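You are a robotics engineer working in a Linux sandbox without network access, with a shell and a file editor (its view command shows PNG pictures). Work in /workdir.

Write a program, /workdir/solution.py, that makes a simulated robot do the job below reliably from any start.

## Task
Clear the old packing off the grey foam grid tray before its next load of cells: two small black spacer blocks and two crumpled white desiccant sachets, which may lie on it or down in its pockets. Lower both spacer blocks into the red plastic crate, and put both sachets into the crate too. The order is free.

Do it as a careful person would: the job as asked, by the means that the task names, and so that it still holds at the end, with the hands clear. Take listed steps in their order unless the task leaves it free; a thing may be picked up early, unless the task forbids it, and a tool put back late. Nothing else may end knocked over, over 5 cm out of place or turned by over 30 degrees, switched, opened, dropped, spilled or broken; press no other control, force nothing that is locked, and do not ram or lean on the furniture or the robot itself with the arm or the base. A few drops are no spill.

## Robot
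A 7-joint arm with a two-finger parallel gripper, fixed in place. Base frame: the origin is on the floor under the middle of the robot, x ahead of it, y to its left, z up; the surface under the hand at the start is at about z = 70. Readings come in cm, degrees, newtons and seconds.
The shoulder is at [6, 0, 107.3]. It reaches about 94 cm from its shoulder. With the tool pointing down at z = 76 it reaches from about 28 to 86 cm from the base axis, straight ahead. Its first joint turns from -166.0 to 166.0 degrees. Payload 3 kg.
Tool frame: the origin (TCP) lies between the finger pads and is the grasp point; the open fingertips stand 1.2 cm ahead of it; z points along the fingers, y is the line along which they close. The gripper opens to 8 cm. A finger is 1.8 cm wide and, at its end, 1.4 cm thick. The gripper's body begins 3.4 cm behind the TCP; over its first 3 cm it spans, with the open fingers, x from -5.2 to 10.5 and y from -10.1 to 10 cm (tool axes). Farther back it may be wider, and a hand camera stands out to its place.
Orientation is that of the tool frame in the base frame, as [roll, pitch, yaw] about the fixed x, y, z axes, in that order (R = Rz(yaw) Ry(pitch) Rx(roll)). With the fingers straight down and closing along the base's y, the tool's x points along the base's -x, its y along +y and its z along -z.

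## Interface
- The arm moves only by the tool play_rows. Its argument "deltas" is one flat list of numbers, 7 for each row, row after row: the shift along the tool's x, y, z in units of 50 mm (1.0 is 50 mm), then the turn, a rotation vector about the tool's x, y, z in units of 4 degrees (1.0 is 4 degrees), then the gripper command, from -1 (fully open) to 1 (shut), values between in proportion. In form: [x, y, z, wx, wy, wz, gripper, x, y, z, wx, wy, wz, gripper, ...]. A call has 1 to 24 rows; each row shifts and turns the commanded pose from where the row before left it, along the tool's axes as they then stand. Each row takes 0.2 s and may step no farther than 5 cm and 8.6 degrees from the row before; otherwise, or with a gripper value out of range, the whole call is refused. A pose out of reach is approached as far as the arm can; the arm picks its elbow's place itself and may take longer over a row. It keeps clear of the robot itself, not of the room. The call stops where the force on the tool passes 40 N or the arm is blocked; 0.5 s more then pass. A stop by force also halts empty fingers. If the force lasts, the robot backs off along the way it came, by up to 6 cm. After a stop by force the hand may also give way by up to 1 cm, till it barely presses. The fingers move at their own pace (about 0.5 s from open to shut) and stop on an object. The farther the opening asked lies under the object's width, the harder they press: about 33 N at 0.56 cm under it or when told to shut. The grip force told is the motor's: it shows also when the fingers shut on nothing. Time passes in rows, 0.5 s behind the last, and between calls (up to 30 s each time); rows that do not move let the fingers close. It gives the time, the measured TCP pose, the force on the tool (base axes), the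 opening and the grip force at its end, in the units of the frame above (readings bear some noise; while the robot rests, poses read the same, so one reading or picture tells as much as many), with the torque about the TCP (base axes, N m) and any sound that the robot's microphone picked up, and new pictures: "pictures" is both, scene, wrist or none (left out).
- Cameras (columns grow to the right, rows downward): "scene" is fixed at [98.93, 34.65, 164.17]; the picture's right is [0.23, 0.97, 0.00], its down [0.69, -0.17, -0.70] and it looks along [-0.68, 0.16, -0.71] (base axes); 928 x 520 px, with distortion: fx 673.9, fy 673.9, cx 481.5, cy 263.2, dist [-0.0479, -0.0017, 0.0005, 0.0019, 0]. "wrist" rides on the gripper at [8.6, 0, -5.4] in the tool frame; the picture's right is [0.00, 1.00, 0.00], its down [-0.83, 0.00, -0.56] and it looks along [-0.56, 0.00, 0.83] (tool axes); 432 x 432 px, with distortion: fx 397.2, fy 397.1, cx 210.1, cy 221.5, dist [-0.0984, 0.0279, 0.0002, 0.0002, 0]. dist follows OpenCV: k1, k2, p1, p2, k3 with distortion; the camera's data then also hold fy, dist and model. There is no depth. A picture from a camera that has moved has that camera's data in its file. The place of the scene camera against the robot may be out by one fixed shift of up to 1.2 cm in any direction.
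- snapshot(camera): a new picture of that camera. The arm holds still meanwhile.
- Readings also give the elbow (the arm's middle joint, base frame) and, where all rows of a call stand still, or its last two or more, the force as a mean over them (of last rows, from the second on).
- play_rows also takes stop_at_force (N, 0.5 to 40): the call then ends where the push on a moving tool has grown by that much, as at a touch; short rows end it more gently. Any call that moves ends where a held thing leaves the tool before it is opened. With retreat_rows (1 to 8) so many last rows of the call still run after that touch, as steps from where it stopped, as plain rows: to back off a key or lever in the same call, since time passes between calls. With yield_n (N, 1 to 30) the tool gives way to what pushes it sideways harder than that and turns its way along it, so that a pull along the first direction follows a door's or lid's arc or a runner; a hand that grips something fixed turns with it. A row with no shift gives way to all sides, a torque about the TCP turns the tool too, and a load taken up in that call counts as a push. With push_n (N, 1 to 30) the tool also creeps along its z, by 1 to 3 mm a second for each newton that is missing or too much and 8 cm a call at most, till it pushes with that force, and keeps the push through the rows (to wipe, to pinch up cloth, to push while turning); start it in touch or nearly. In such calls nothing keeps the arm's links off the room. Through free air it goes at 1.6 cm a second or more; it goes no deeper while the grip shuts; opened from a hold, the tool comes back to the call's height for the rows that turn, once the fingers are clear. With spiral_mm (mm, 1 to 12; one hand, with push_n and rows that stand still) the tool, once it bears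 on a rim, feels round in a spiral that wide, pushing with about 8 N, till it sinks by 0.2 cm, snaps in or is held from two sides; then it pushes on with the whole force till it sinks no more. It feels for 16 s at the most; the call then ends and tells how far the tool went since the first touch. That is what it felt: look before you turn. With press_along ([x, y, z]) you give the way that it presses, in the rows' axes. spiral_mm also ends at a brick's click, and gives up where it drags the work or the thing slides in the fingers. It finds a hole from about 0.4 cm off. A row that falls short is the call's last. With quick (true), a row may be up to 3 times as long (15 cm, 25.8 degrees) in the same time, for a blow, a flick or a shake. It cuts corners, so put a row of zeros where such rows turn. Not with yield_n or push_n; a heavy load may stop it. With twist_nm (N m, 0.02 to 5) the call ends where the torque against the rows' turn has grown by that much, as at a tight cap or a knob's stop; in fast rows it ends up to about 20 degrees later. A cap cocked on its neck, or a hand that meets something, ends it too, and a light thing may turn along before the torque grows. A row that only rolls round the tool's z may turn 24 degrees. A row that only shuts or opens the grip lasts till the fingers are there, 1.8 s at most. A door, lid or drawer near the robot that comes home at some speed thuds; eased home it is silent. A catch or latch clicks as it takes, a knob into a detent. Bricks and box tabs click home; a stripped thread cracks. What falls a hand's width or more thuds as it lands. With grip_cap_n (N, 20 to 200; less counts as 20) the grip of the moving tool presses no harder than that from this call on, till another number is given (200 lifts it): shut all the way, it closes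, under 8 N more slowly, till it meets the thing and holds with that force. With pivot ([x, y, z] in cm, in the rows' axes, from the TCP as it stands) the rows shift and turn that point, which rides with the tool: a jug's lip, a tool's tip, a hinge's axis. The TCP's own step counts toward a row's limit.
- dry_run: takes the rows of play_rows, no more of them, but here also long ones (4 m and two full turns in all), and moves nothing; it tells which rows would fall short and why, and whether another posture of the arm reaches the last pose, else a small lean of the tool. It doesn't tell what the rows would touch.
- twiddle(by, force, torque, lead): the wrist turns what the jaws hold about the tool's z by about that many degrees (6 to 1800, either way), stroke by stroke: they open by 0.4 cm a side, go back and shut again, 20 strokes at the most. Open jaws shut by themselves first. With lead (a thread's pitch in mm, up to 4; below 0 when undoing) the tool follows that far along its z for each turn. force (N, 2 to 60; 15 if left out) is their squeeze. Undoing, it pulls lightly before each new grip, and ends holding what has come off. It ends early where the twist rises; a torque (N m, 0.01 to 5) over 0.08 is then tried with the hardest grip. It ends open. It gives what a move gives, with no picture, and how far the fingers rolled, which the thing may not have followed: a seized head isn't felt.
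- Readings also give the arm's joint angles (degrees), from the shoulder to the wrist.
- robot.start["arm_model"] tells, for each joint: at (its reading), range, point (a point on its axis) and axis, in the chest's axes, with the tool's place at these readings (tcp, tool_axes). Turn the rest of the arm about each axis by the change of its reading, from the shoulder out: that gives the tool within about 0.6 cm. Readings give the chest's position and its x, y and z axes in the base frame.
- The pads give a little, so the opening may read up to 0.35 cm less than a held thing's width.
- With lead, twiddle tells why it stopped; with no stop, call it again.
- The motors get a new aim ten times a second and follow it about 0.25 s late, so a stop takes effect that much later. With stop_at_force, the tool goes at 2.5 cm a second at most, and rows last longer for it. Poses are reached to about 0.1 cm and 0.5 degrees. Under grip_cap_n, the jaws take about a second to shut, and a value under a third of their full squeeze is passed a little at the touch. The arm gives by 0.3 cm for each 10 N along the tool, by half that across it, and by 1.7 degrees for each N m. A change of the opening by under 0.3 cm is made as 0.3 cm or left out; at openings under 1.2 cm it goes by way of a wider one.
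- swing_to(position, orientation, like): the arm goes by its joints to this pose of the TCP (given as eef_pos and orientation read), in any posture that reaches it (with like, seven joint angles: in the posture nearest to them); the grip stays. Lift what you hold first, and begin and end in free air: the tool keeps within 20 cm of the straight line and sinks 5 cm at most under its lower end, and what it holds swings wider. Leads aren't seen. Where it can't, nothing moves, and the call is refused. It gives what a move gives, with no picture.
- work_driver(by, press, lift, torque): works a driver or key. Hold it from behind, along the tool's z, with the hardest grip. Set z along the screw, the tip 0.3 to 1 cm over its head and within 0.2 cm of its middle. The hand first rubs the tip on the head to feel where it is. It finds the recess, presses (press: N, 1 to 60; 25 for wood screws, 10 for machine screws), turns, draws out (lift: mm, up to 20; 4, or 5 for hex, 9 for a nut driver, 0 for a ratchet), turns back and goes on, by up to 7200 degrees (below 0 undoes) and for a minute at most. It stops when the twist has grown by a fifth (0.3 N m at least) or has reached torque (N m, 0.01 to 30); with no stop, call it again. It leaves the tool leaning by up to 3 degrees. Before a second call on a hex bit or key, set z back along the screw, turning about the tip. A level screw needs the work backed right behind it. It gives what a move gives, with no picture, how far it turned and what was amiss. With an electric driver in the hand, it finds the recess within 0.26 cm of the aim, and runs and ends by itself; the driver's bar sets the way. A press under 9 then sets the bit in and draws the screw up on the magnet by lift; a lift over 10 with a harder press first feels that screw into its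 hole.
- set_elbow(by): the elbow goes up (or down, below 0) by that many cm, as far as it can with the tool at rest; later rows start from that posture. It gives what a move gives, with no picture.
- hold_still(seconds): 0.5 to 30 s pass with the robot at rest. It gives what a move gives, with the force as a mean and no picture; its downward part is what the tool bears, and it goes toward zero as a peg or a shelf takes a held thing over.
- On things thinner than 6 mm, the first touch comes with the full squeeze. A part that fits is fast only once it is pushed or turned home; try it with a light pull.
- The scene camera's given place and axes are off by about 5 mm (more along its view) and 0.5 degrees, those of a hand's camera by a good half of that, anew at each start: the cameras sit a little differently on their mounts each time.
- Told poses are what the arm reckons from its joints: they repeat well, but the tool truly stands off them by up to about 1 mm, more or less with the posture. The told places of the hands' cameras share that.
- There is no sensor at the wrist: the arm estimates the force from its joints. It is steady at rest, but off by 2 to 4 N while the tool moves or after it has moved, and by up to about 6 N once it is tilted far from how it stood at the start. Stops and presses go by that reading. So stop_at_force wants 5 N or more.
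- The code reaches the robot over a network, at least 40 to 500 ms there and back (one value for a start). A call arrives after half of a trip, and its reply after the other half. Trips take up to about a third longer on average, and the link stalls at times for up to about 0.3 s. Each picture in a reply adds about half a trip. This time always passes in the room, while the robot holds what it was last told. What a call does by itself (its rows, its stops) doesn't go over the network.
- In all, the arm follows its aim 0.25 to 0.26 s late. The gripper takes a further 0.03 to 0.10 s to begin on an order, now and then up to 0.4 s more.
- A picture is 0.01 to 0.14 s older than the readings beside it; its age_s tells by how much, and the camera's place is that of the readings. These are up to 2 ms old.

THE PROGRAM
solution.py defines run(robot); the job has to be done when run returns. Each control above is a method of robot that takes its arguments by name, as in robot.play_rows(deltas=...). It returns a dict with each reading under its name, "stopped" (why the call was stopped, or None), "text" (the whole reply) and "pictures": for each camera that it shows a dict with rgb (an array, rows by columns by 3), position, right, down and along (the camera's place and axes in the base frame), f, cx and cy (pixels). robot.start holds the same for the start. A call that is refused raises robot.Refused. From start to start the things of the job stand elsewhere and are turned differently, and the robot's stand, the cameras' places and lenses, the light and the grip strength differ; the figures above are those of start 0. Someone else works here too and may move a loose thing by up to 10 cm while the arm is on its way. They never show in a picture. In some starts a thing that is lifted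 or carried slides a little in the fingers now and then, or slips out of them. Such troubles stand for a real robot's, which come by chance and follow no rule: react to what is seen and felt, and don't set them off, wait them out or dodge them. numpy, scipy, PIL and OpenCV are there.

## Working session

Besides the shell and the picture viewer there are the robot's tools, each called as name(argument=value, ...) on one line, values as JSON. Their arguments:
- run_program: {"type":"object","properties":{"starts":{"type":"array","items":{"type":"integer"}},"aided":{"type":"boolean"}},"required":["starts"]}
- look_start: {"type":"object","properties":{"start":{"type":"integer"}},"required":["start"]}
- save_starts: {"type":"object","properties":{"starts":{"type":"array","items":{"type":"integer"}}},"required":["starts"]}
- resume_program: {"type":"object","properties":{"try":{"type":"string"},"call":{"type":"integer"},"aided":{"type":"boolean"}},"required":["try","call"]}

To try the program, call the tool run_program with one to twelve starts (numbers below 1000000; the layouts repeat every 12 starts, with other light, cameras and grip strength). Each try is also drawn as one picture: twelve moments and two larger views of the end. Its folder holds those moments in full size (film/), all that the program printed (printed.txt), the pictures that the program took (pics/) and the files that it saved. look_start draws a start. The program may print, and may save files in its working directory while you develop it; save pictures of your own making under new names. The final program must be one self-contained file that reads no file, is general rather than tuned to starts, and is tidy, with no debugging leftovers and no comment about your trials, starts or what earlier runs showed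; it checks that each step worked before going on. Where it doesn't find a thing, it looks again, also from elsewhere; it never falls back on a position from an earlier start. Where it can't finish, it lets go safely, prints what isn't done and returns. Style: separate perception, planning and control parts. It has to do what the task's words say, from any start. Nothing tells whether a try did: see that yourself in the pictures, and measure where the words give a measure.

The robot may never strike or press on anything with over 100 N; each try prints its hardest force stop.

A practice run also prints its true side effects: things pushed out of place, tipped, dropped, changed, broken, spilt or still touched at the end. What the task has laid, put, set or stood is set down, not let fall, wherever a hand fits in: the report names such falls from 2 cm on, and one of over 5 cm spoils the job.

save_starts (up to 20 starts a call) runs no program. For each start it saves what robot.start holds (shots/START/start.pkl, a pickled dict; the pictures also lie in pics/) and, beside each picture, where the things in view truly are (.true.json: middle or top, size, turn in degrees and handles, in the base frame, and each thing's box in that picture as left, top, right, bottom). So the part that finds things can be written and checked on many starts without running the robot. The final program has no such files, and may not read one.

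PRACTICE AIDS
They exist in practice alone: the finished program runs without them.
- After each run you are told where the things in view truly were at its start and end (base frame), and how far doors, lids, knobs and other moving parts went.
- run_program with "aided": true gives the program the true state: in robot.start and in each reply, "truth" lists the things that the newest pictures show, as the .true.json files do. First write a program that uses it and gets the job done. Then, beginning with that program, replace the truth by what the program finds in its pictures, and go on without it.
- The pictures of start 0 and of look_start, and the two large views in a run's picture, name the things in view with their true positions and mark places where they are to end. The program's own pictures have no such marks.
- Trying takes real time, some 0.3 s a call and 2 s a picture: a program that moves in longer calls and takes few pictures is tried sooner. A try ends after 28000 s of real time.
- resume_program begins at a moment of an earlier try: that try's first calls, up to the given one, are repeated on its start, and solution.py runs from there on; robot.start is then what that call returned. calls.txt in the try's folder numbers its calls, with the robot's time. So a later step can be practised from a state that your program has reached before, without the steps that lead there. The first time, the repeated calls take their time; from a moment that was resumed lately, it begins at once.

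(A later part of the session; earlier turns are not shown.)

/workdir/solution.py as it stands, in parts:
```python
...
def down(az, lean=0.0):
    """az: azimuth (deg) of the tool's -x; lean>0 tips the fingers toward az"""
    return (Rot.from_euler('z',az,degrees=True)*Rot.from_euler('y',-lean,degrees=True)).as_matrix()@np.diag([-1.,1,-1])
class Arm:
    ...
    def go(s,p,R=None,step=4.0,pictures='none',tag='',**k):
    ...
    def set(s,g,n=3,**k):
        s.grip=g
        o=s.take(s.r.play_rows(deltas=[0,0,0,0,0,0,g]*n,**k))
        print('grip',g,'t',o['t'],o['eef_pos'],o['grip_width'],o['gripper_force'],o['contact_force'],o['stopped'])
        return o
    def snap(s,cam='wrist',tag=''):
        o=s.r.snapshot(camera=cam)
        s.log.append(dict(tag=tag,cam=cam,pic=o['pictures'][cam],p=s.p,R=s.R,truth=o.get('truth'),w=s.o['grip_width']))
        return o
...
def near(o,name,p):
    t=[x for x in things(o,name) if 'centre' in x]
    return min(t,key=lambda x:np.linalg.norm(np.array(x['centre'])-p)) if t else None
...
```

```bash
cd /workdir; ls -la . dev runs; cat dev/util.py; cat dev/lib2.txt
```

```text
.:
total 36
drwxr-xr-x  7 agent agent 4096 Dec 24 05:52 .
drwxr-xr-x 22 root  root  4096 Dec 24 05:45 ..
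drwxr-xr-x  2 agent agent 4096 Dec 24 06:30 dev
drwxr-xr-x  2 agent agent 4096 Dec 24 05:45 pics
drwxr-xr-x 23 agent agent 4096 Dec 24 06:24 runs
drwxr-xr-x 22 agent agent 4096 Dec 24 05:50 shots
-rw-r--r--  1 agent agent 7801 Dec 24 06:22 solution.py
drwxr-xr-x  3 agent agent 4096 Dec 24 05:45 start0

dev:
total 17300
drwxr-xr-x 2 agent agent    4096 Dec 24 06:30 .
drwxr-xr-x 7 agent agent    4096 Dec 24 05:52 ..
-rw-r--r-- 1 agent agent    6173 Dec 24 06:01 aided1.py
-rw-r--r-- 1 agent agent    7801 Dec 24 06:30 aided2.py
-rw-r--r-- 1 agent agent    2314 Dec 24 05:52 lib.txt
-rw-r--r-- 1 agent agent    2954 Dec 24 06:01 lib2.txt
-rw-r--r-- 1 agent agent 3374630 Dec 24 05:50 m0.png
-rw-r--r-- 1 agent agent 3593481 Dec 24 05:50 m1.png
-rw-r--r-- 1 agent agent 3324904 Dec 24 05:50 m2.png
-rw-r--r-- 1 agent agent     650 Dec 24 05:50 mont.py
-rw-r--r-- 1 agent agent 3734283 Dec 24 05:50 mw.png
-rw-r--r-- 1 agent agent 1228227 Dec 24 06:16 o.png
-rw-r--r-- 1 agent agent     557 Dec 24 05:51 o1.py
-rw-r--r-- 1 agent agent     665 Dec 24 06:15 o2.py
-rw-r--r-- 1 agent agent 2399550 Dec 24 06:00 sheet.png
-rw-r--r-- 1 agent agent     492 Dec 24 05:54 sheet.py
-rw-r--r-- 1 agent agent    1092 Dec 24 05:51 util.py

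runs:
total 92
drwxr-xr-x 23 agent agent 4096 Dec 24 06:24 .
drwxr-xr-x  7 agent agent 4096 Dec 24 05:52 ..
drwxr-xr-x  4 agent agent 4096 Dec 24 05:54 002_start0
drwxr-xr-x  4 agent agent 4096 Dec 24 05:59 003_start0
drwxr-xr-x  4 agent agent 4096 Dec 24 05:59 003_start1
drwxr-xr-x  4 agent agent 4096 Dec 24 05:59 003_start11
drwxr-xr-x  4 agent agent 4096 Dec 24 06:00 003_start6
drwxr-xr-x  4 agent agent 4096 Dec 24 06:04 004_start6
drwxr-xr-x  4 agent agent 4096 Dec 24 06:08 005_start6
drwxr-xr-x  4 agent agent 4096 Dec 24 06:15 006_start10
drwxr-xr-x  4 agent agent 4096 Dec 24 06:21 007_start10
drwxr-xr-x  4 agent agent 4096 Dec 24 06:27 008_start0
drwxr-xr-x  4 agent agent 4096 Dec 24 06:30 008_start1
drwxr-xr-x  4 agent agent 4096 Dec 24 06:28 008_start10
drwxr-xr-x  4 agent agent 4096 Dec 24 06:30 008_start11
drwxr-xr-x  4 agent agent 4096 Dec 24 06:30 008_start12
drwxr-xr-x  4 agent agent 4096 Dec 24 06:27 008_start2
drwxr-xr-x  4 agent agent 4096 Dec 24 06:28 008_start3
drwxr-xr-x  4 agent agent 4096 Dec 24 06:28 008_start4
drwxr-xr-x  4 agent agent 4096 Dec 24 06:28 008_start5
drwxr-xr-x  4 agent agent 4096 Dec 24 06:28 008_start7
drwxr-xr-x  4 agent agent 4096 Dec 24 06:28 008_start8
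drwxr-xr-x  4 agent agent 4096 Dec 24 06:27 008_start9
import pickle,cv2,numpy as np,json
def project(p,P):
    d=np.asarray(P,float)-np.asarray(p['position'])
    z=d@np.asarray(p['along']); x=d@np.asarray(p['right'])/z; y=d@np.asarray(p['down'])/z
    k1,k2,p1,p2,k3=p['dist']; r2=x*x+y*y; s=1+k1*r2+k2*r2*r2+k3*r2**3
    xd=x*s+2*p1*x*y+p2*(r2+2*x*x); yd=y*s+p1*(r2+2*y*y)+2*p2*x*y
    return np.stack([p['f']*xd+p['cx'],p['fy']*yd+p['cy']],-1)
def ray(p,uv):
    K=np.array([[p['f'],0,p['cx']],[0,p['fy'],p['cy']],[0,0,1.]])
    n=cv2.undistortPoints(np.asarray(uv,float).reshape(-1,1,2),K,np.asarray(p['dist'],float)).reshape(-1,2)
    return n[:,:1]*p['right']+n[:,1:]*p['down']+np.asarray(p['along'])
def hit(p,uv,z):
    r=ray(p,uv); o=np.asarray(p['position']); return o+r*((z-o[2])/r[:,2])[:,None]
def ortho(p,c,yaw,z,ur,vr,res):
    u=np.arange(ur[0],ur[1],res); v=np.arange(vr[0],vr[1],res)
    U,V=np.meshgrid(u,v); a=np.radians(yaw)
    P=np.stack([c[0]+U*np.cos(a)+V*np.sin(a),c[1]+U*np.sin(a)-V*np.cos(a),np.full_like(U,z)],-1)
    q=project(p,P).astype(np.float32)
    return cv2.remap(p['rgb'],q[...,0],q[...,1],cv2.INTER_CUBIC)
import numpy as np, pickle
from scipy.spatial.transform import Rotation as Rot

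def down(az, lean=0.0):
    """az: azimuth (deg) of the tool's -x; lean>0 tips the fingers toward az"""
    return (Rot.from_euler('z',az,degrees=True)*Rot.from_euler('y',-lean,degrees=True)).as_matrix()@np.diag([-1.,1,-1])
class Arm:
    def __init__(s,robot):
        s.r=robot; s.take(robot.start); s.grip=-1; s.log=[]
    def take(s,o):
        s.o=o; s.p=np.array(o['eef_pos'],float); s.R=Rot.from_euler('xyz',o['orientation'],degrees=True).as_matrix(); return o
    def rows(s,p,R,step=4.0,turn=7.0):
        rv=Rot.from_matrix(s.R.T@R).as_rotvec(); d=np.asarray(p)-s.p
        n=int(max(1,np.ceil(np.linalg.norm(d)/step),np.ceil(np.degrees(np.linalg.norm(rv))/turn)))
        out=[]
        for i in range(n):
            Ri=s.R@Rot.from_rotvec(rv*i/n).as_matrix()
            out.append([*(Ri.T@d/n/5),*(np.degrees(rv)/n/4),s.grip])
        return out
    def go(s,p,R=None,step=4.0,pictures='none',tag='',**k):
        R=s.R if R is None else R
        rows=s.rows(p,R,step)
        for i in range(0,len(rows),24):
            last=i+24>=len(rows)
            o=s.take(s.r.play_rows(deltas=[float(x) for r in rows[i:i+24] for x in r],**k))
            if o['stopped']: break
        e=np.degrees(Rot.from_matrix(s.R.T@R).magnitude())
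        print(tag,'t',o['t'],'go',np.round(p,2),'err',np.round(s.p-p,2),round(e,2),'F',o['contact_force'],'w',o['grip_width'],o['gripper_force'],'q',o['joint angles'],o['stopped'])
        return o
    def set(s,g,n=3,**k):
        s.grip=g
        o=s.take(s.r.play_rows(deltas=[0,0,0,0,0,0,g]*n,**k))
        print('grip',g,'t',o['t'],o['eef_pos'],o['grip_width'],o['gripper_force'],o['contact_force'],o['stopped'])
        return o
    def snap(s,cam='wrist',tag=''):
        o=s.r.snapshot(camera=cam)
        s.log.append(dict(tag=tag,cam=cam,pic=o['pictures'][cam],p=s.p,R=s.R,truth=o.get('truth'),w=s.o['grip_width']))
        return o
    def save(s):
        pickle.dump(s.log,open('log.pkl','wb'))
CAM=np.array([8.6,0,-5.4]); AL=np.array([-0.5636,0,0.826])
def view(target,az,lean,dist):
    R=down(az,lean); return np.asarray(target)-R@(CAM+AL*dist),R
def things(o,name):
    t=o['truth']; t=t['things'] if isinstance(t,dict) else t
    return [x for x in t if name in x['name']]
SH=np.array([6,0,107.3])
def j7(p,az): return np.degrees(np.arctan2(p[1],p[0]-6))-az
def travel(a,p,az,lean=0,step=3.0,tag='travel',**k):
    """with explicit unwrapped azimuth"""
    n=int(max(1,np.ceil(abs(az-a.az)/150)))
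    p0=a.p.copy(); az0=a.az; l0=a.lean
    for i in range(1,n+1):
        f=i/n
        o=a.go(p0+(np.asarray(p)-p0)*f,down(az0+(az-az0)*f,l0+(lean-l0)*f),step=step,tag=tag,**k)
        if o['stopped']: break
    a.az=az0+(az-az0)*f; a.lean=lean
    return o
def near(o,name,p):
    t=[x for x in things(o,name) if 'centre' in x]
    return min(t,key=lambda x:np.linalg.norm(np.array(x['centre'])-p)) if t else None
```

```bash
cd /workdir; cat dev/aided2.py | sed -n 1,400p | tail -n 150; cat shots/0/pics/*scene*.true.json | head -c 3000; ls shots/0 shots/0/pics
```

```text
import numpy as np, pickle
from scipy.spatial.transform import Rotation as Rot

def down(az, lean=0.0):
    """az: azimuth (deg) of the tool's -x; lean>0 tips the fingers toward az"""
    return (Rot.from_euler('z',az,degrees=True)*Rot.from_euler('y',-lean,degrees=True)).as_matrix()@np.diag([-1.,1,-1])
class Arm:
    def __init__(s,robot):
        s.r=robot; s.take(robot.start); s.grip=-1; s.log=[]
    def take(s,o):
        s.o=o; s.p=np.array(o['eef_pos'],float); s.R=Rot.from_euler('xyz',o['orientation'],degrees=True).as_matrix(); return o
    def rows(s,p,R,step=4.0,turn=7.0):
        rv=Rot.from_matrix(s.R.T@R).as_rotvec(); d=np.asarray(p)-s.p
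        n=int(max(1,np.ceil(np.linalg.norm(d)/step),np.ceil(np.degrees(np.linalg.norm(rv))/turn)))
        out=[]
        for i in range(n):
            Ri=s.R@Rot.from_rotvec(rv*i/n).as_matrix()
            out.append([*(Ri.T@d/n/5),*(np.degrees(rv)/n/4),s.grip])
        return out
    def go(s,p,R=None,step=4.0,pictures='none',tag='',**k):
        R=s.R if R is None else R
        rows=s.rows(p,R,step)
        for i in range(0,len(rows),24):
            last=i+24>=len(rows)
            o=s.take(s.r.play_rows(deltas=[float(x) for r in rows[i:i+24] for x in r],**k))
            if o['stopped']: break
        e=np.degrees(Rot.from_matrix(s.R.T@R).magnitude())
        print(tag,'t',o['t'],'go',np.round(p,2),'err',np.round(s.p-p,2),round(e,2),'F',o['contact_force'],'w',o['grip_width'],o['gripper_force'],'q',o['joint angles'],o['stopped'])
        return o
    def set(s,g,n=3,**k):
        s.grip=g
        o=s.take(s.r.play_rows(deltas=[0,0,0,0,0,0,g]*n,**k))
        print('grip',g,'t',o['t'],o['eef_pos'],o['grip_width'],o['gripper_force'],o['contact_force'],o['stopped'])
        return o
    def snap(s,cam='wrist',tag=''):
        o=s.r.snapshot(camera=cam)
        s.log.append(dict(tag=tag,cam=cam,pic=o['pictures'][cam],p=s.p,R=s.R,truth=o.get('truth'),w=s.o['grip_width']))
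        return o
    def save(s):
        pickle.dump(s.log,open('log.pkl','wb'))
CAM=np.array([8.6,0,-5.4]); AL=np.array([-0.5636,0,0.826])
def view(target,az,lean,dist):
    R=down(az,lean); return np.asarray(target)-R@(CAM+AL*dist),R
def things(o,name):
    t=o['truth']; t=t['things'] if isinstance(t,dict) else t
    return [x for x in t if name in x['name']]
SH=np.array([6,0,107.3])
def j7(p,az): return np.degrees(np.arctan2(p[1],p[0]-6))-az
def travel(a,p,az,lean=0,step=3.0,tag='travel',**k):
    """with explicit unwrapped azimuth"""
    n=int(max(1,np.ceil(abs(az-a.az)/150)))
    p0=a.p.copy(); az0=a.az; l0=a.lean
    for i in range(1,n+1):
        f=i/n
        o=a.go(p0+(np.asarray(p)-p0)*f,down(az0+(az-az0)*f,l0+(lean-l0)*f),step=step,tag=tag,**k)
        if o['stopped']: break
    a.az=az0+(az-az0)*f; a.lean=lean
    return o
def near(o,name,p):
    t=[x for x in things(o,name) if 'centre' in x]
    return min(t,key=lambda x:np.linalg.norm(np.array(x['centre'])-p)) if t else None
def g(w): return 1-w/4
def short(t): return None if t is None else (t['centre'],t['yaw'],t['tilt'])
def run(robot):
    import io,contextlib
    ev=[]
    with open('full.txt','w') as f, contextlib.redirect_stdout(f):
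        try: job(robot,ev)
        except Exception as e: ev.append(repr(e))
    open('ev.txt','w').write('\n'.join(ev)+'\n')
def job(robot,ev):
    a=Arm(robot); a.az=0; a.lean=0
    S=things(robot.start,'sachet'); B=things(robot.start,'block'); C=[x for x in things(robot.start,'crate') if 'top' in x][0]
    yaw=B[0]['yaw']
    c=np.array(C['top']); u=np.array([np.cos(np.radians(yaw)),np.sin(np.radians(yaw)),0]); v=np.array([-u[1],u[0],0])
    S.sort(key=lambda x:np.dot(x['centre'],v)); B.sort(key=lambda x:np.dot(x['centre'],v))
    o0=np.array(B[0]['centre'])*[1,1,0]
    def uv(p): p=np.array(p)-o0; return [round(float(p@u),1),round(float(p@v),1),round(float(p[2]),1)]
    def sh(t): return None if t is None else (uv(t['centre']),(t['yaw']-yaw+90)%180-90,t['tilt'])
    far=np.dot(c-SH,v)>10
    slots=[(-6.5,-6.3,0),(-6.5,1.5+(0 if far else 5),0),(-1,5,14),(1,-6,14)]
    for k,t in enumerate(B+S):
      s=np.array(t['centre']); blk='block' in t['name']; name='block' if blk else 'sachet'
      for attempt in range(4):
        print('=====',name,s)
        az=yaw if blk else yaw+90
        a.set(-1,1)
        travel(a,[*a.p[:2],max(a.p[2],104)],a.az,a.lean)
        p,R=view(s,az,-10,30); p[2]=max(p[2],104)
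        travel(a,p,az,-10); o=a.snap(tag=f'{name}{k}far')
        t=near(o,name,s)
        if t is None: ev.append(f'{name}{k} not seen'); break
        if np.linalg.norm(t['centre']-s)>0.6: ev.append(f'{name}{k} MOVED(far) {uv(s)} -> {sh(t)}')
        s=np.array(t['centre'])
        if t['tilt']>20 or uv(s)[0]>9: ev.append(f'{name}{k} give up {sh(t)}'); break
        for _ in range(4):
            d=(t['yaw']-yaw+90)%180-90
            travel(a,[s[0],s[1],82 if blk else 90],az+d); o=a.snap(tag=f'{name}{k}near')
            t=near(o,name,s)
            if np.linalg.norm(t['centre']-s)>0.5:
                ev.append(f'{name}{k} MOVED(near) {uv(s)} -> {sh(t)}'); s=np.array(t['centre']); continue
            off=(uv(s)[1]+10.42)%20.85-10.42
            if blk and s[2]<78 and abs(off)>2.2:
                a.set(1); a.go([s[0],s[1],79]); a.go([s[0],s[1],77.8],step=0.15,stop_at_force=6)
                a.go(a.p-v*off,step=0.4,push_n=10,tag='DRAG'); a.go(a.p+[0,0,4]); a.set(-1)
                t=near(a.snap(),name,s); ev.append(f'  dragged {uv(s)} -> {sh(t)}'); s=np.array(t['centre']); continue
            break
        zg=max(t['foot_top_z'][0]+2.35,0) if blk else t['foot_top_z'][0]+5.0
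        o=a.go([s[0],s[1],zg],down(az+d),step=0.5,stop_at_force=8,tag='down')
        if a.p[2]>zg+0.5: ev.append(f'{name}{k} blocked at {a.p[2]}'); continue
        a.grip=1
        o=a.take(robot.play_rows(deltas=[x for i in range(12) for x in (0,0,0,0,0,0,min(1,-1+(i+1)/5))] if not blk else [0,0,0,0,0,0,1]*4))
        if o['stopped']: ev.append(f'{name}{k} shut: {o["stopped"][:60]}'); a.set(1,4)
        w0=a.o['grip_width']; z0=a.p[2]-s[2]
        du,dv,lean=slots[k]; q=c+u*du+v*dv; zt=101.5 if blk else 105
        o=a.go([s[0],s[1],zt],step=3,tag='lift'); phase='lift'
        if not o['stopped']:
            o=travel(a,[q[0],q[1],zt],yaw+180,-lean); phase='carry'
        if not o['stopped'] and o['grip_width']>0.5:
            oo=a.snap(tag=f'{name}{k}over'); t=near(oo,name,a.p)
            ev.append(f'{name}{k} w {w0}->{o["grip_width"]} F {o["gripper_force"]} hang {z0:.2f}->{a.p[2]-t["centre"][2]:.2f} tilt {t["tilt"]}')
            cc=[x for x in things(oo,'crate') if 'top' in x]
            if cc and np.linalg.norm(np.array(cc[0]['top'])-c)>0.5:
                ev.append(f'CRATE MOVED {uv(c)} {uv(cc[0]["top"])}'); c=np.array(cc[0]['top']); q=c+u*du+v*dv
                travel(a,[q[0],q[1],zt],yaw+180,-lean)
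            zr=81.3+(2.35 if blk else 5.5)
            o=a.go([q[0],q[1],zr+4],step=3,tag='lower'); phase='lower'
        if o['stopped'] or o['grip_width']<0.5:
            pl=uv(a.p); tt=o['t']; a.set(-1); oo=a.snap('scene',tag='lost'); t=near(oo,name,np.array([a.p[0],a.p[1],78]))
            if t is None or np.linalg.norm(np.array(t['centre'][:2])-a.p[:2])>15: t=near(a.snap(),name,np.array([a.p[0],a.p[1],78]))
            ev.append(f'{name}{k} LOST in {phase} w0 {w0} at {pl} {(o["stopped"] or "")[:50]} -> {sh(t)}')
            if t is None: break
            s=np.array(t['centre'])
            if uv(s)[0]>16: break
            continue
        o=a.go([q[0],q[1],zr],step=0.4,stop_at_force=6,tag='set')
        if o['stopped'] and 'as much' not in o['stopped']: ev.append(f'{name}{k} set: {o["stopped"][:60]}')
        a.set(-1,3)
        o=a.go([q[0],q[1],100],step=3,tag='out')
        travel(a,np.array([q[0],q[1],104])-u*8,a.az,0)
        break
    a.save()
{"time_s": 0.0, "things": [{"name": "spacer block", "centre": [19.0, 60.7, 75.7], "size": [3.5, 7.0, 2.7], "yaw": 45.0, "tilt": 0, "foot_top_z": [74.4, 77.1], "box": [493, 258, 528, 298]}, {"name": "reject crate", "top": [47.4, 75.0, 81.3], "size": [36.2, 26.2], "yaw": 135.0}, {"name": "spacer block", "centre": [48.5, 31.2, 75.7], "size": [3.5, 7.0, 2.7], "yaw": 45.0, "tilt": 0, "foot_top_z": [74.4, 77.1], "box": [343, 428, 393, 484]}, {"name": "desiccant sachet", "centre": [32.7, 37.9, 82.2], "size": [7.5, 11.4, 8.6], "yaw": 45.0, "tilt": 0, "foot_top_z": [77.9, 86.5], "box": [363, 295, 418, 372]}, {"name": "desiccant sachet", "centre": [4.3, 65.9, 82.9], "size": [7.1, 11.4, 10.0], "yaw": 45.0, "tilt": 0, "foot_top_z": [77.9, 87.9], "box": [494, 159, 543, 223]}]}shots/0:
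pics
start.pkl

shots/0/pics:
000_scene.json
000_scene.png
000_scene.true.json
000_wrist.json
000_wrist.png
000_wrist.true.json
```

View /workdir/start0/pics/000_scene.png

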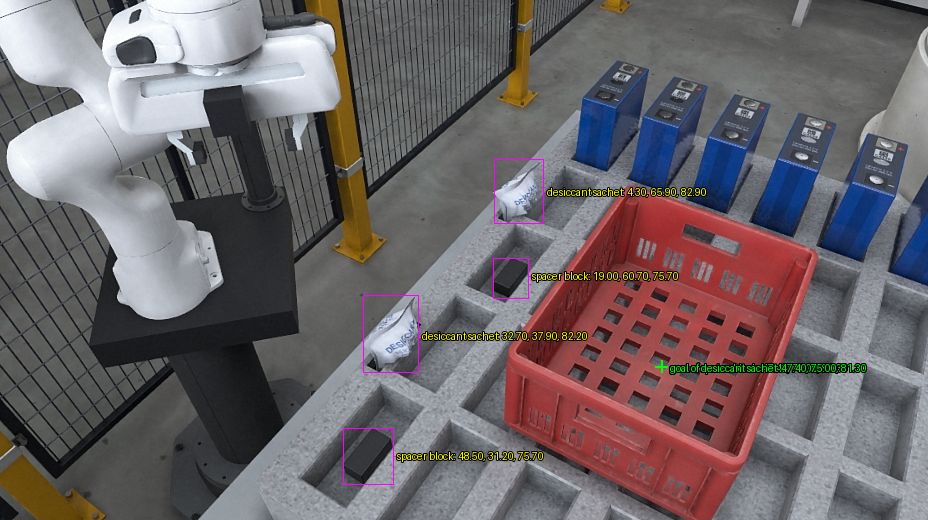

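View /workdir/start0/pics/000_wrist.png

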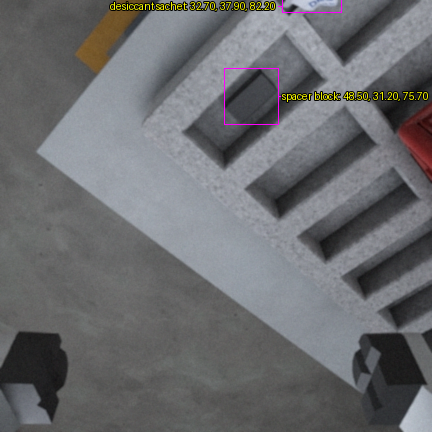

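```bash
cd /workdir; ls runs/008_start1; for s in 0 1 2 3 4 8 10 11 12; do echo "== $s"; cat runs/008_start$s/ev.txt; done; grep -h -B3 -A2 DRAG runs/008_start1/full.txt | cut -c1-260 | head -40
```

```text
calls.txt
ev.txt
film
film.png
full.txt
log.pkl
pics
printed.txt
solution.py
== 0
block0 w 6.96->6.94 F 32.5 hang 0.99->1.64 tilt 0
block1 w 6.96->6.96 F 32.6 hang 0.95->0.95 tilt 0
block1 set: stopped in row 10: the force on the tool passed its limit at
sachet2 w 3.7->3.58 F 30.9 hang 1.17->1.64 tilt 24
sachet3 w 4.01->4.01 F 29.3 hang 0.36->0.27 tilt 14
== 1
block0 LOST in carry w0 6.95 at [23.7, 25.4, 101.5] stopped in row 13: the held thing left the tool; t -> ([22.9, 24.6, 82.6], -6.0, 0)
block1 MOVED(near) [-0.0, 41.7, 75.7] -> ([1.6, 37.3, 75.7], 1.0, 0)
  dragged [1.6, 37.3, 75.7] -> ([1.6, 37.3, 75.7], 1.0, 0)
  dragged [1.6, 37.3, 75.7] -> ([1.6, 37.4, 75.7], 1.0, 0)
  dragged [1.6, 37.4, 75.7] -> ([1.6, 37.5, 75.7], 1.0, 0)
block1 blocked at 81.17
  dragged [1.6, 37.5, 75.7] -> ([1.6, 37.5, 75.7], 1.0, 0)
  dragged [1.6, 37.5, 75.7] -> ([1.7, 37.6, 75.7], 1.0, 0)
  dragged [1.7, 37.6, 75.7] -> ([1.8, 37.8, 75.7], 1.0, 0)
  dragged [1.8, 37.8, 75.7] -> ([1.8, 37.9, 75.7], 1.0, 0)
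block1 blocked at 81.08
  dragged [1.8, 37.9, 75.7] -> ([1.8, 38.0, 75.7], 1.0, 0)
  dragged [1.8, 38.0, 75.7] -> ([2.0, 38.2, 75.7], 0.0, 0)
  dragged [2.0, 38.2, 75.7] -> ([2.1, 38.4, 75.7], 0.0, 0)
  dragged [2.1, 38.4, 75.7] -> ([2.1, 38.5, 75.7], 0.0, 0)
block1 blocked at 78.65
  dragged [2.1, 38.5, 75.7] -> ([2.1, 38.5, 75.7], 0.0, 0)
  dragged [2.1, 38.5, 75.7] -> ([2.1, 38.5, 75.7], 0.0, 0)
  dragged [2.1, 38.5, 75.7] -> ([2.1, 38.5, 75.7], 0.0, 0)
  dragged [2.1, 38.5, 75.7] -> ([2.1, 38.7, 75.7], 0.0, 0)
block1 blocked at 78.15
sachet2 w 4.0->3.35 F 30.8 hang 0.98->1.51 tilt 26
sachet2 LOST in lower w0 4.0 at [29.2, 36.7, 91.6] stopped in row 5: the held thing left the tool; th -> ([30.9, 39.7, 84.8], 85.0, 51)
sachet3 w 4.1->3.96 F 30.6 hang 0.11->0.21 tilt 17
== 2
block0 w 6.95->6.95 F 41.2 hang 1.03->1.23 tilt 0
block1 LOST in lift w0 6.95 at [0.1, 41.5, 90.1] stopped in row 5: the held thing left the tool; th -> ([-0.4, 41.2, 75.7], -2.0, 0)
block1 w 6.95->6.94 F 39.9 hang 1.00->1.40 tilt 1
sachet2 shut: stopped in row 2: the held thing left the tool; the commande
sachet2 w 3.47->3.43 F 35.3 hang 1.25->1.56 tilt 23
sachet3 w 4.01->3.98 F 35.8 hang 0.14->0.20 tilt 17
== 3
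block0 MOVED(near) [0.0, 0.0, 75.7] -> ([-1.2, 4.0, 75.7], 2.0, 0)
  dragged [-1.2, 4.0, 75.7] -> ([-1.1, 4.2, 75.7], 2.0, 0)
  dragged [-1.1, 4.2, 75.7] -> ([-0.7, 2.7, 75.7], 3.0, 0)
  dragged [-0.7, 2.7, 75.7] -> ([-0.6, 2.4, 75.7], 3.0, 0)
block0 w 6.97->6.97 F 34.2 hang 1.09->1.07 tilt 0
block1 w 6.97->6.97 F 33.6 hang 1.05->1.00 tilt 1
sachet2 w 3.71->3.47 F 30.1 hang 1.13->1.65 tilt 26
sachet3 w 4.11->4.11 F 30.4 hang 0.12->0.17 tilt 16
== 4
block0 MOVED(near) [0.0, 0.0, 75.7] -> ([0.3, -4.7, 75.7], 0.0, 0)
  dragged [0.3, -4.7, 75.7] -> ([0.4, -4.5, 75.7], 0.0, 0)
  dragged [0.4, -4.5, 75.7] -> ([0.7, -2.0, 75.7], 0.0, 0)
block0 w 6.96->6.96 F 24.0 hang 1.06->1.04 tilt 0
block1 w 6.96->6.96 F 23.6 hang 1.05->1.03 tilt 0
sachet2 w 4.7->4.68 F 19.9 hang 0.58->0.49 tilt 14
sachet3 w 4.42->4.42 F 19.8 hang 0.10->0.25 tilt 17
== 8
block0 MOVED(near) [0.0, 0.0, 75.7] -> ([0.1, -3.1, 75.7], 0.0, 0)
  dragged [0.1, -3.1, 75.7] -> ([0.4, -0.9, 75.7], 0.0, 0)
block0 w 6.96->6.96 F 23.4 hang 0.99->1.02 tilt 0
block1 w 6.96->6.96 F 23.3 hang 0.98->0.96 tilt 0
sachet2 w 3.48->2.58 F 18.5 hang 1.45->2.14 tilt 10
sachet3 w 4.41->4.35 F 20.3 hang 0.00->0.15 tilt 17
== 10
block0 w 6.97->6.97 F 23.7 hang 1.00->0.94 tilt 0
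block1 MOVED(near) [-0.0, 41.7, 75.7] -> ([0.1, 36.7, 75.7], -3.0, 0)
  dragged [0.1, 36.7, 75.7] -> ([0.1, 36.8, 75.7], -3.0, 0)
  dragged [0.1, 36.8, 75.7] -> ([0.2, 36.8, 75.7], -3.0, 0)
  dragged [0.2, 36.8, 75.7] -> ([0.5, 38.3, 75.7], -3.0, 0)
block1 blocked at 78.58
  dragged [0.5, 38.3, 75.7] -> ([0.7, 39.9, 75.7], -3.0, 0)
block1 w 6.97->6.97 F 24.1 hang 1.13->1.02 tilt 0
sachet2 w 4.14->3.76 F 21.0 hang 0.95->1.50 tilt 30
sachet3 w 4.29->4.29 F 20.8 hang 0.06->0.14 tilt 16
== 11
block0 LOST in lift w0 6.97 at [0.0, 0.1, 95.6] stopped in row 7: the held thing left the tool; th -> ([0.4, 0.2, 75.7], 4.0, 0)
block0 w 6.97->6.97 F 34.1 hang 0.99->1.14 tilt 0
block1 LOST in lift w0 6.97 at [0.0, 41.7, 93.4] stopped in row 7: the held thing left the tool; th -> ([-0.5, 41.3, 75.7], -2.0, 0)
block1 LOST in carry w0 6.97 at [2.5, 40.9, 101.4] stopped in row 4: the held thing left the tool; th -> ([0.1, 38.2, 75.7], -44.0, 0)
  dragged [0.1, 38.2, 75.7] -> ([0.1, 38.2, 75.7], -44.0, 0)
  dragged [0.1, 38.2, 75.7] -> ([0.0, 38.2, 75.7], -44.0, 0)
  dragged [0.0, 38.2, 75.7] -> ([0.1, 38.2, 75.7], -44.0, 0)
  dragged [0.1, 38.2, 75.7] -> ([0.0, 38.1, 75.7], -44.0, 0)
block1 blocked at 81.33
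  dragged [0.0, 38.1, 75.7] -> ([0.1, 38.3, 75.7], -44.0, 0)
  dragged [0.1, 38.3, 75.7] -> ([0.1, 38.4, 75.7], -44.0, 0)
  dragged [0.1, 38.4, 75.7] -> ([0.0, 38.3, 75.7], -44.0, 0)
  dragged [0.0, 38.3, 75.7] -> ([0.0, 38.3, 75.7], -44.0, 0)
block1 blocked at 81.35
sachet2 w 3.62->3.38 F 27.9 hang 1.15->1.45 tilt 26
sachet3 w 4.09->3.91 F 29.3 hang 0.27->0.32 tilt 16
== 12
block0 w 6.94->6.94 F 33.7 hang 0.96->0.94 tilt 0
block1 MOVED(near) [-0.0, 41.7, 75.7] -> ([1.8, 38.1, 75.7], 0.0, 0)
  dragged [1.8, 38.1, 75.7] -> ([1.8, 38.2, 75.7], 0.0, 0)
  dragged [1.8, 38.2, 75.7] -> ([2.0, 38.7, 75.7], 0.0, 0)
  dragged [2.0, 38.7, 75.7] -> ([2.1, 39.0, 75.7], 0.0, 0)
block1 blocked at 77.63
  dragged [2.1, 39.0, 75.7] -> ([2.1, 39.4, 75.7], 0.0, 0)
  dragged [2.1, 39.4, 75.7] -> ([2.1, 39.5, 75.7], 0.0, 0)
  dragged [2.1, 39.5, 75.7] -> ([2.1, 39.4, 75.7], 0.0, 0)
  dragged [2.1, 39.4, 75.7] -> ([2.1, 39.5, 75.7], 0.0, 0)
block1 w 6.94->6.94 F 34.2 hang 1.03->0.93 tilt 0
sachet2 shut: stopped in row 3: the force on the tool passed its limit at 
sachet2 w 3.62->3.26 F 31.7 hang 1.32->1.44 tilt 25
sachet3 blocked at 103.38
sachet3 blocked at 103.05
sachet3 blocked at 102.92
sachet3 blocked at 102.1
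grip 1 t 38.2 [31.03, 31.79, 81.96] 0.0 24.8 [-2.4, 0.7, 0.9] None
 t 39.0 go [31.  31.8 79. ] err [ 0.   -0.01 -0.05] 0.22 F [-0.2, 0.3, 1.2] w 0.0 24.6 q [51.5, 14.9, 0.2, 153.9, -0.2, 11.2, 5.8] None
 t 41.4 go [31.  31.8 77.8] err [0.   0.01 0.5 ] 0.0 F [-0.5, 1.0, 2.1] w 0.0 24.5 q [51.5, 16.2, 0.2, 153.6, -0.2, 10.1, 5.9] stopped in row 7: the force on the tool changed by as much as was asked; the commanded pose now lies on the row's line, as far along 
DRAG t 42.7 go [27.89 34.92 78.3 ] err [ 2.99 -3.02  0.01] 0.14 F [-0.6, 0.4, 0.8] w 0.0 0.1 q [51.9, 16.2, 0.1, 153.6, -0.4, 10.2, 6.2] stopped in row 2: the force on the tool passed its limit at 40 N (the readings are from after the stop); the commanded pose
 t 43.6 go [30.88 31.9  82.31] err [ 0.01 -0.03  0.05] 0.17 F [-0.7, 0.6, 0.2] w 0.0 0.1 q [51.6, 8.1, 0.4, 155.1, -0.4, 16.7, 6.2] None
grip -1 t 45.3 [30.89, 31.89, 82.33] 7.99 0.0 [-1.0, 0.6, 0.0] None
--
grip 1 t 48.4 [30.97, 31.76, 81.99] 0.0 25.8 [-1.7, 1.1, 0.2] None
 t 49.2 go [31.  31.8 79. ] err [0.05 0.01 0.02] 0.0 F [-1.4, 0.7, 1.6] w 0.0 26.0 q [51.3, 14.8, 0.4, 153.9, -0.7, 11.3, 6.2] None
 t 51.8 go [31.  31.8 77.8] err [ 0.   -0.06  0.45] 0.0 F [-1.6, 0.6, 2.6] w 0.0 25.1 q [51.2, 16.3, 0.4, 153.6, -0.8, 10.1, 6.2] stopped in row 9: the force on the tool changed by as much as was asked; the commanded pose now lies on the row's line, as far alo
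DRAG t 52.9 go [27.89 34.85 78.25] err [ 3.01 -2.91  0.03] 0.0 F [0.2, 0.2, 1.4] w 0.0 0.0 q [51.5, 16.3, 0.4, 153.5, -0.8, 10.2, 6.5] stopped in row 2: the force on the tool passed its limit at 40 N (the readings are from after the stop); the commanded pose i
 t 53.8 go [30.9  31.94 82.28] err [ 0.01 -0.01  0.02] 0.1 F [0.2, 0.5, 0.9] w 0.0 0.0 q [51.1, 8.3, 0.9, 155.0, -0.6, 16.6, 6.4] None
grip -1 t 55.4 [30.93, 31.96, 82.24] 7.99 0.1 [-0.5, 0.9, 0.6] None
--
grip 1 t 58.6 [31.03, 31.89, 82.01] 0.0 17.1 [0.6, 1.8, 0.6] None
 t 59.5 go [31.  31.9 79. ] err [-0.03 -0.04  0.06] 0.1 F [0.0, 1.3, 1.2] w 0.0 16.7 q [51.0, 14.7, 0.7, 153.8, -1.1, 11.5, 6.7] None
 t 61.5 go [31.  31.9 77.8] err [0.01 0.01 0.52] 0.0 F [0.4, 0.4, 0.5] w 0.0 0.0 q [51.0, 16.2, 0.7, 153.4, -1.3, 10.5, 6.7] stopped in row 7: the force on the tool passed its limit at 40 N (the readings are from after the stop); the commanded pose is now the 
DRAG t 62.7 go [27.97 34.95 78.32] err [ 2.72 -2.71 -0.01] 0.1 F [-2.3, -0.8, 6.1] w 0.0 0.0 q [51.6, 16.3, 0.7, 153.3, -1.3, 10.5, 7.4] stopped in row 3: the force on the tool passed its limit at 40 N (the readings are from after the stop); the commanded pose
 t 63.5 go [30.69 32.24 82.31] err [-0.04 -0.06 -0.01] 0.14 F [-0.3, 1.5, 0.3] w 0.0 0.0 q [50.9, 8.3, 1.4, 154.9, -0.8, 16.9, 7.0] None
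grip -1 t 65.6 [30.72, 32.21, 82.3] 7.99 0.0 [-1.5, 1.4, 0.4] None
--
grip 1 t 76.0 [30.81, 31.8, 81.96] 0.0 24.5 [-0.6, 0.6, 2.4] None
 t 77.0 go [30.9 31.9 79. ] err [0.07 0.01 0.07] 0.1 F [-1.1, 0.7, 1.6] w 0.0 24.3 q [50.7, 14.7, 1.1, 153.7, -0.8, 11.9, 6.3] None
 t 79.3 go [30.9 31.9 77.8] err [-0.09  0.02  0.49] 0.1 F [-1.1, 0.2, 2.6] w 0.0 25.3 q [50.9, 16.2, 0.9, 153.5, -1.1, 10.6, 6.7] stopped in row 9: the force on the tool changed by as much as was asked; the commanded pose now lies on the row's line, as far alo
DRAG t 80.6 go [27.84 34.89 78.29] err [ 2.72 -2.63 -0.02] 0.14 F [-1.1, 0.5, 3.1] w 0.0 0.3 q [51.7, 16.4, 0.8, 153.3, -1.4, 10.5, 7.6] stopped in row 3: the force on the tool passed its limit at 40 N (the readings are from after the stop); the commanded pose
 t 81.5 go [30.56 32.26 82.27] err [-0.06 -0.07 -0.04] 0.1 F [-1.6, -0.2, 0.3] w 0.0 0.0 q [51.1, 8.4, 1.5, 154.9, -0.9, 16.8, 7.3] None
grip -1 t 83.2 [30.52, 32.21, 82.21] 7.99 0.0 [-1.5, 0.3, 0.0] None
--
grip 1 t 86.2 [30.87, 32.04, 82.04] 0.0 17.3 [-0.7, 1.3, 0.5] None
 t 87.0 go [30.9 32.  79. ] err [ 0.04  0.06 -0.02] 0.0 F [-0.7, 0.7, 1.1] w 0.0 17.8 q [50.8, 15.0, 1.0, 153.5, -1.5, 11.8, 7.6] None
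 t 89.1 go [30.9 32.  77.8] err [0.   0.04 0.49] 0.1 F [-0.6, 0.2, 3.3] w 0.0 17.5 q [50.9, 16.3, 0.9, 153.3, -1.6, 10.6, 7.7] stopped in row 7: the force on the tool changed by as much as was asked; the commanded pose now lies on the row's line, as far along 
DRAG t 90.2 go [27.93 35.01 78.29] err [ 2.85 -2.83  0.02] 0.1 F [0.3, 0.6, 0.6] w 0.0 0.1 q [51.1, 16.3, 0.9, 153.2, -1.7, 10.7, 8.0] stopped in row 2: the force on the tool passed its limit at 40 N (the readings are from after the stop); the commanded pose i
 t 91.0 go [30.78 32.18 82.31] err [-0.08 -0.04 -0.06] 0.0 F [-0.4, -0.9, -0.5] w 0.0 0.1 q [50.5, 8.4, 1.8, 154.8, -1.0, 17.0, 7.6] None
grip -1 t 92.7 [30.75, 32.17, 82.25] 7.99 0.0 [-0.9, -0.7, 0.8] None
--
grip 1 t 95.7 [30.9, 32.09, 81.99] 0.0 17.2 [-0.9, 0.8, 0.7] None
 t 96.6 go [30.9 32.1 79. ] err [0.06 0.09 0.04] 0.0 F [-0.9, -0.1, 1.5] w 0.0 16.5 q [50.4, 14.9, 1.4, 153.3, -2.0, 12.0, 7.6] None
 t 99.1 go [30.9 32.1 77.8] err [-0.03  0.02  0.45] 0.0 F [-0.5, 0.7, 1.7] w 0.0 16.8 q [50.4, 16.4, 1.3, 153.1, -2.2, 10.7, 7.7] stopped in row 9: the force on the tool changed by as much as was asked; the commanded pose now lies on the row's line, as far alo
DRAG t 100.7 go [27.97 35.02 78.25] err [ 2.32 -2.27  0.01] 0.1 F [-1.5, -0.3, 3.9] w 0.0 0.1 q [51.7, 16.6, 1.2, 152.8, -2.4, 10.8, 9.2] stopped in row 5: the force on the tool passed its limit at 40 N (the readings are from after the stop); the commanded pos
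 t 101.5 go [30.29 32.75 82.26] err [-0.01 -0.01 -0.1 ] 0.0 F [-0.6, 0.3, 0.1] w 0.0 0.1 q [50.9, 8.8, 2.2, 154.4, -1.5, 17.0, 8.5] None
```

```bash
cd /workdir; cut -c1-150 runs/008_start1/calls.txt | sed -n 1,40p; cat runs/008_start1/printed.txt | head
```

```text
1 0.8 s play_rows
2 1.7 s play_rows
3 5.6 s play_rows
4 5.8 s snapshot
5 8.2 s play_rows
6 8.4 s snapshot
7 11.3 s play_rows
8 13.0 s play_rows
9 15.4 s play_rows
10 18.7 s play_rows
11 22.3 s play_rows
12 23.9 s play_rows
13 24.1 s snapshot
14 25.0 s play_rows
15 25.9 s play_rows
16 29.2 s play_rows
17 32.4 s play_rows
18 32.6 s snapshot
19 34.9 s play_rows
20 35.1 s snapshot
21 36.3 s play_rows
22 36.4 s snapshot
23 38.2 s play_rows
24 39.0 s play_rows
25 41.4 s play_rows
26 42.7 s play_rows
27 43.6 s play_rows
28 45.3 s play_rows
29 45.5 s snapshot
30 46.4 s play_rows
31 46.6 s snapshot
32 48.4 s play_rows
33 49.2 s play_rows
34 51.8 s play_rows
35 52.9 s play_rows
36 53.8 s play_rows
37 55.4 s play_rows
38 55.6 s snapshot
39 56.6 s play_rows
40 56.8 s snapshot
```

```bash
cd /workdir; cp dev/lib2.txt solution.py; cat >> solution.py <<'EOF'

def g(w): return 1-w/4
def run(robot):
    import io,contextlib
    ev=[]
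    with open('full.txt','w') as f, contextlib.redirect_stdout(f):
        try: job(robot,ev)
        except Exception as e: ev.append(repr(e))
    open('ev.txt','w').write('\n'.join(ev)+'\n'); print('\n'.join(ev))
def job(robot,ev):
    a=Arm(robot); yaw=45
    u=np.array([np.cos(np.radians(yaw)),np.sin(np.radians(yaw)),0]); v=np.array([-u[1],u[0],0])
    def blk():
        o=a.snap('wrist'); t=near(o,'block',a.p)
        return np.array(t['centre']),t['yaw']-yaw,t['tilt']
    s,_,_=blk(); c=s-1.6*u+4.4*v
    def uv(b): return np.round([(b[0]-c)@u,(b[0]-c)@v,b[1],b[2]],1).tolist()
    def rz(az,lx=0,ly=0):
        return Rot.from_rotvec(np.radians(lx)*u).as_matrix()@down(az)
    V=[('pos.15 slow',dict(press=.15,step=.1),rz(yaw)),
       ('push5 slow',dict(push_n=5,step=.1),rz(yaw)),
       ('push8 slow',dict(push_n=8,step=.1),rz(yaw)),
       ('pos.3 slow',dict(press=.3,step=.1),rz(yaw)),
       ('push6 trail',dict(push_n=6,step=.1),rz(yaw,-8)),
       ('push6 lead',dict(push_n=6,step=.1),rz(yaw,8)),
       ('push6 trail fast',dict(push_n=6,step=.3),rz(yaw,-8)),
       ('push6 x along',dict(push_n=6,step=.1),rz(yaw+90)),
       ('push3 slow',dict(push_n=3,step=.1),rz(yaw)),
       ('push6 yield',dict(push_n=6,step=.15,yield_n=15),rz(yaw)),
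       ]
    for name,k,R in V:
        b=blk(); s=b[0]
        if uv(b)[1]>-3.2:
            # push back with closed fingers behind the free end
            q=s+v*5.6; q=q-u*((q-c)@u)*0.4
            a.grip=1; a.go([q[0],q[1],82],down(yaw)); a.set(1,2); a.go([q[0],q[1],77.2],step=.5,stop_at_force=8)
            e=q+v*(-4.4-uv(b)[1]-0.7)
            a.go([e[0],e[1],77.2],step=.3,stop_at_force=12,tag='back'); a.go(a.p+v*.3+[0,0,4.8])
            b=blk(); s=b[0]
        q=s+v*1.0; q=q-u*np.clip((q-c)@u,-3,3)*0.3
        a.grip=1; a.go([q[0],q[1],82],R); a.set(1,2); a.go([q[0],q[1],78.9]); o=a.go([q[0],q[1],77.8],step=0.08,stop_at_force=5)
        zt=a.p[2]; k=dict(k); pr=k.pop('press',0)
        if pr: a.go(a.p-[0,0,pr],step=.05)
        t0=a.p.copy(); o=a.go(a.p+v*2.3,R,tag='DRAG',**k); mv=(a.p-t0)@v
        F=o['contact_force']; a.go(a.p+[0,0,3.7]); b2=blk()
        ev.append(f'{name}: touch {zt} tool moved {mv:.2f} F {F} {uv(b)} -> {uv(b2)} {(o["stopped"] or "")[:60]}')
EOF
```

```text
(no output)
```

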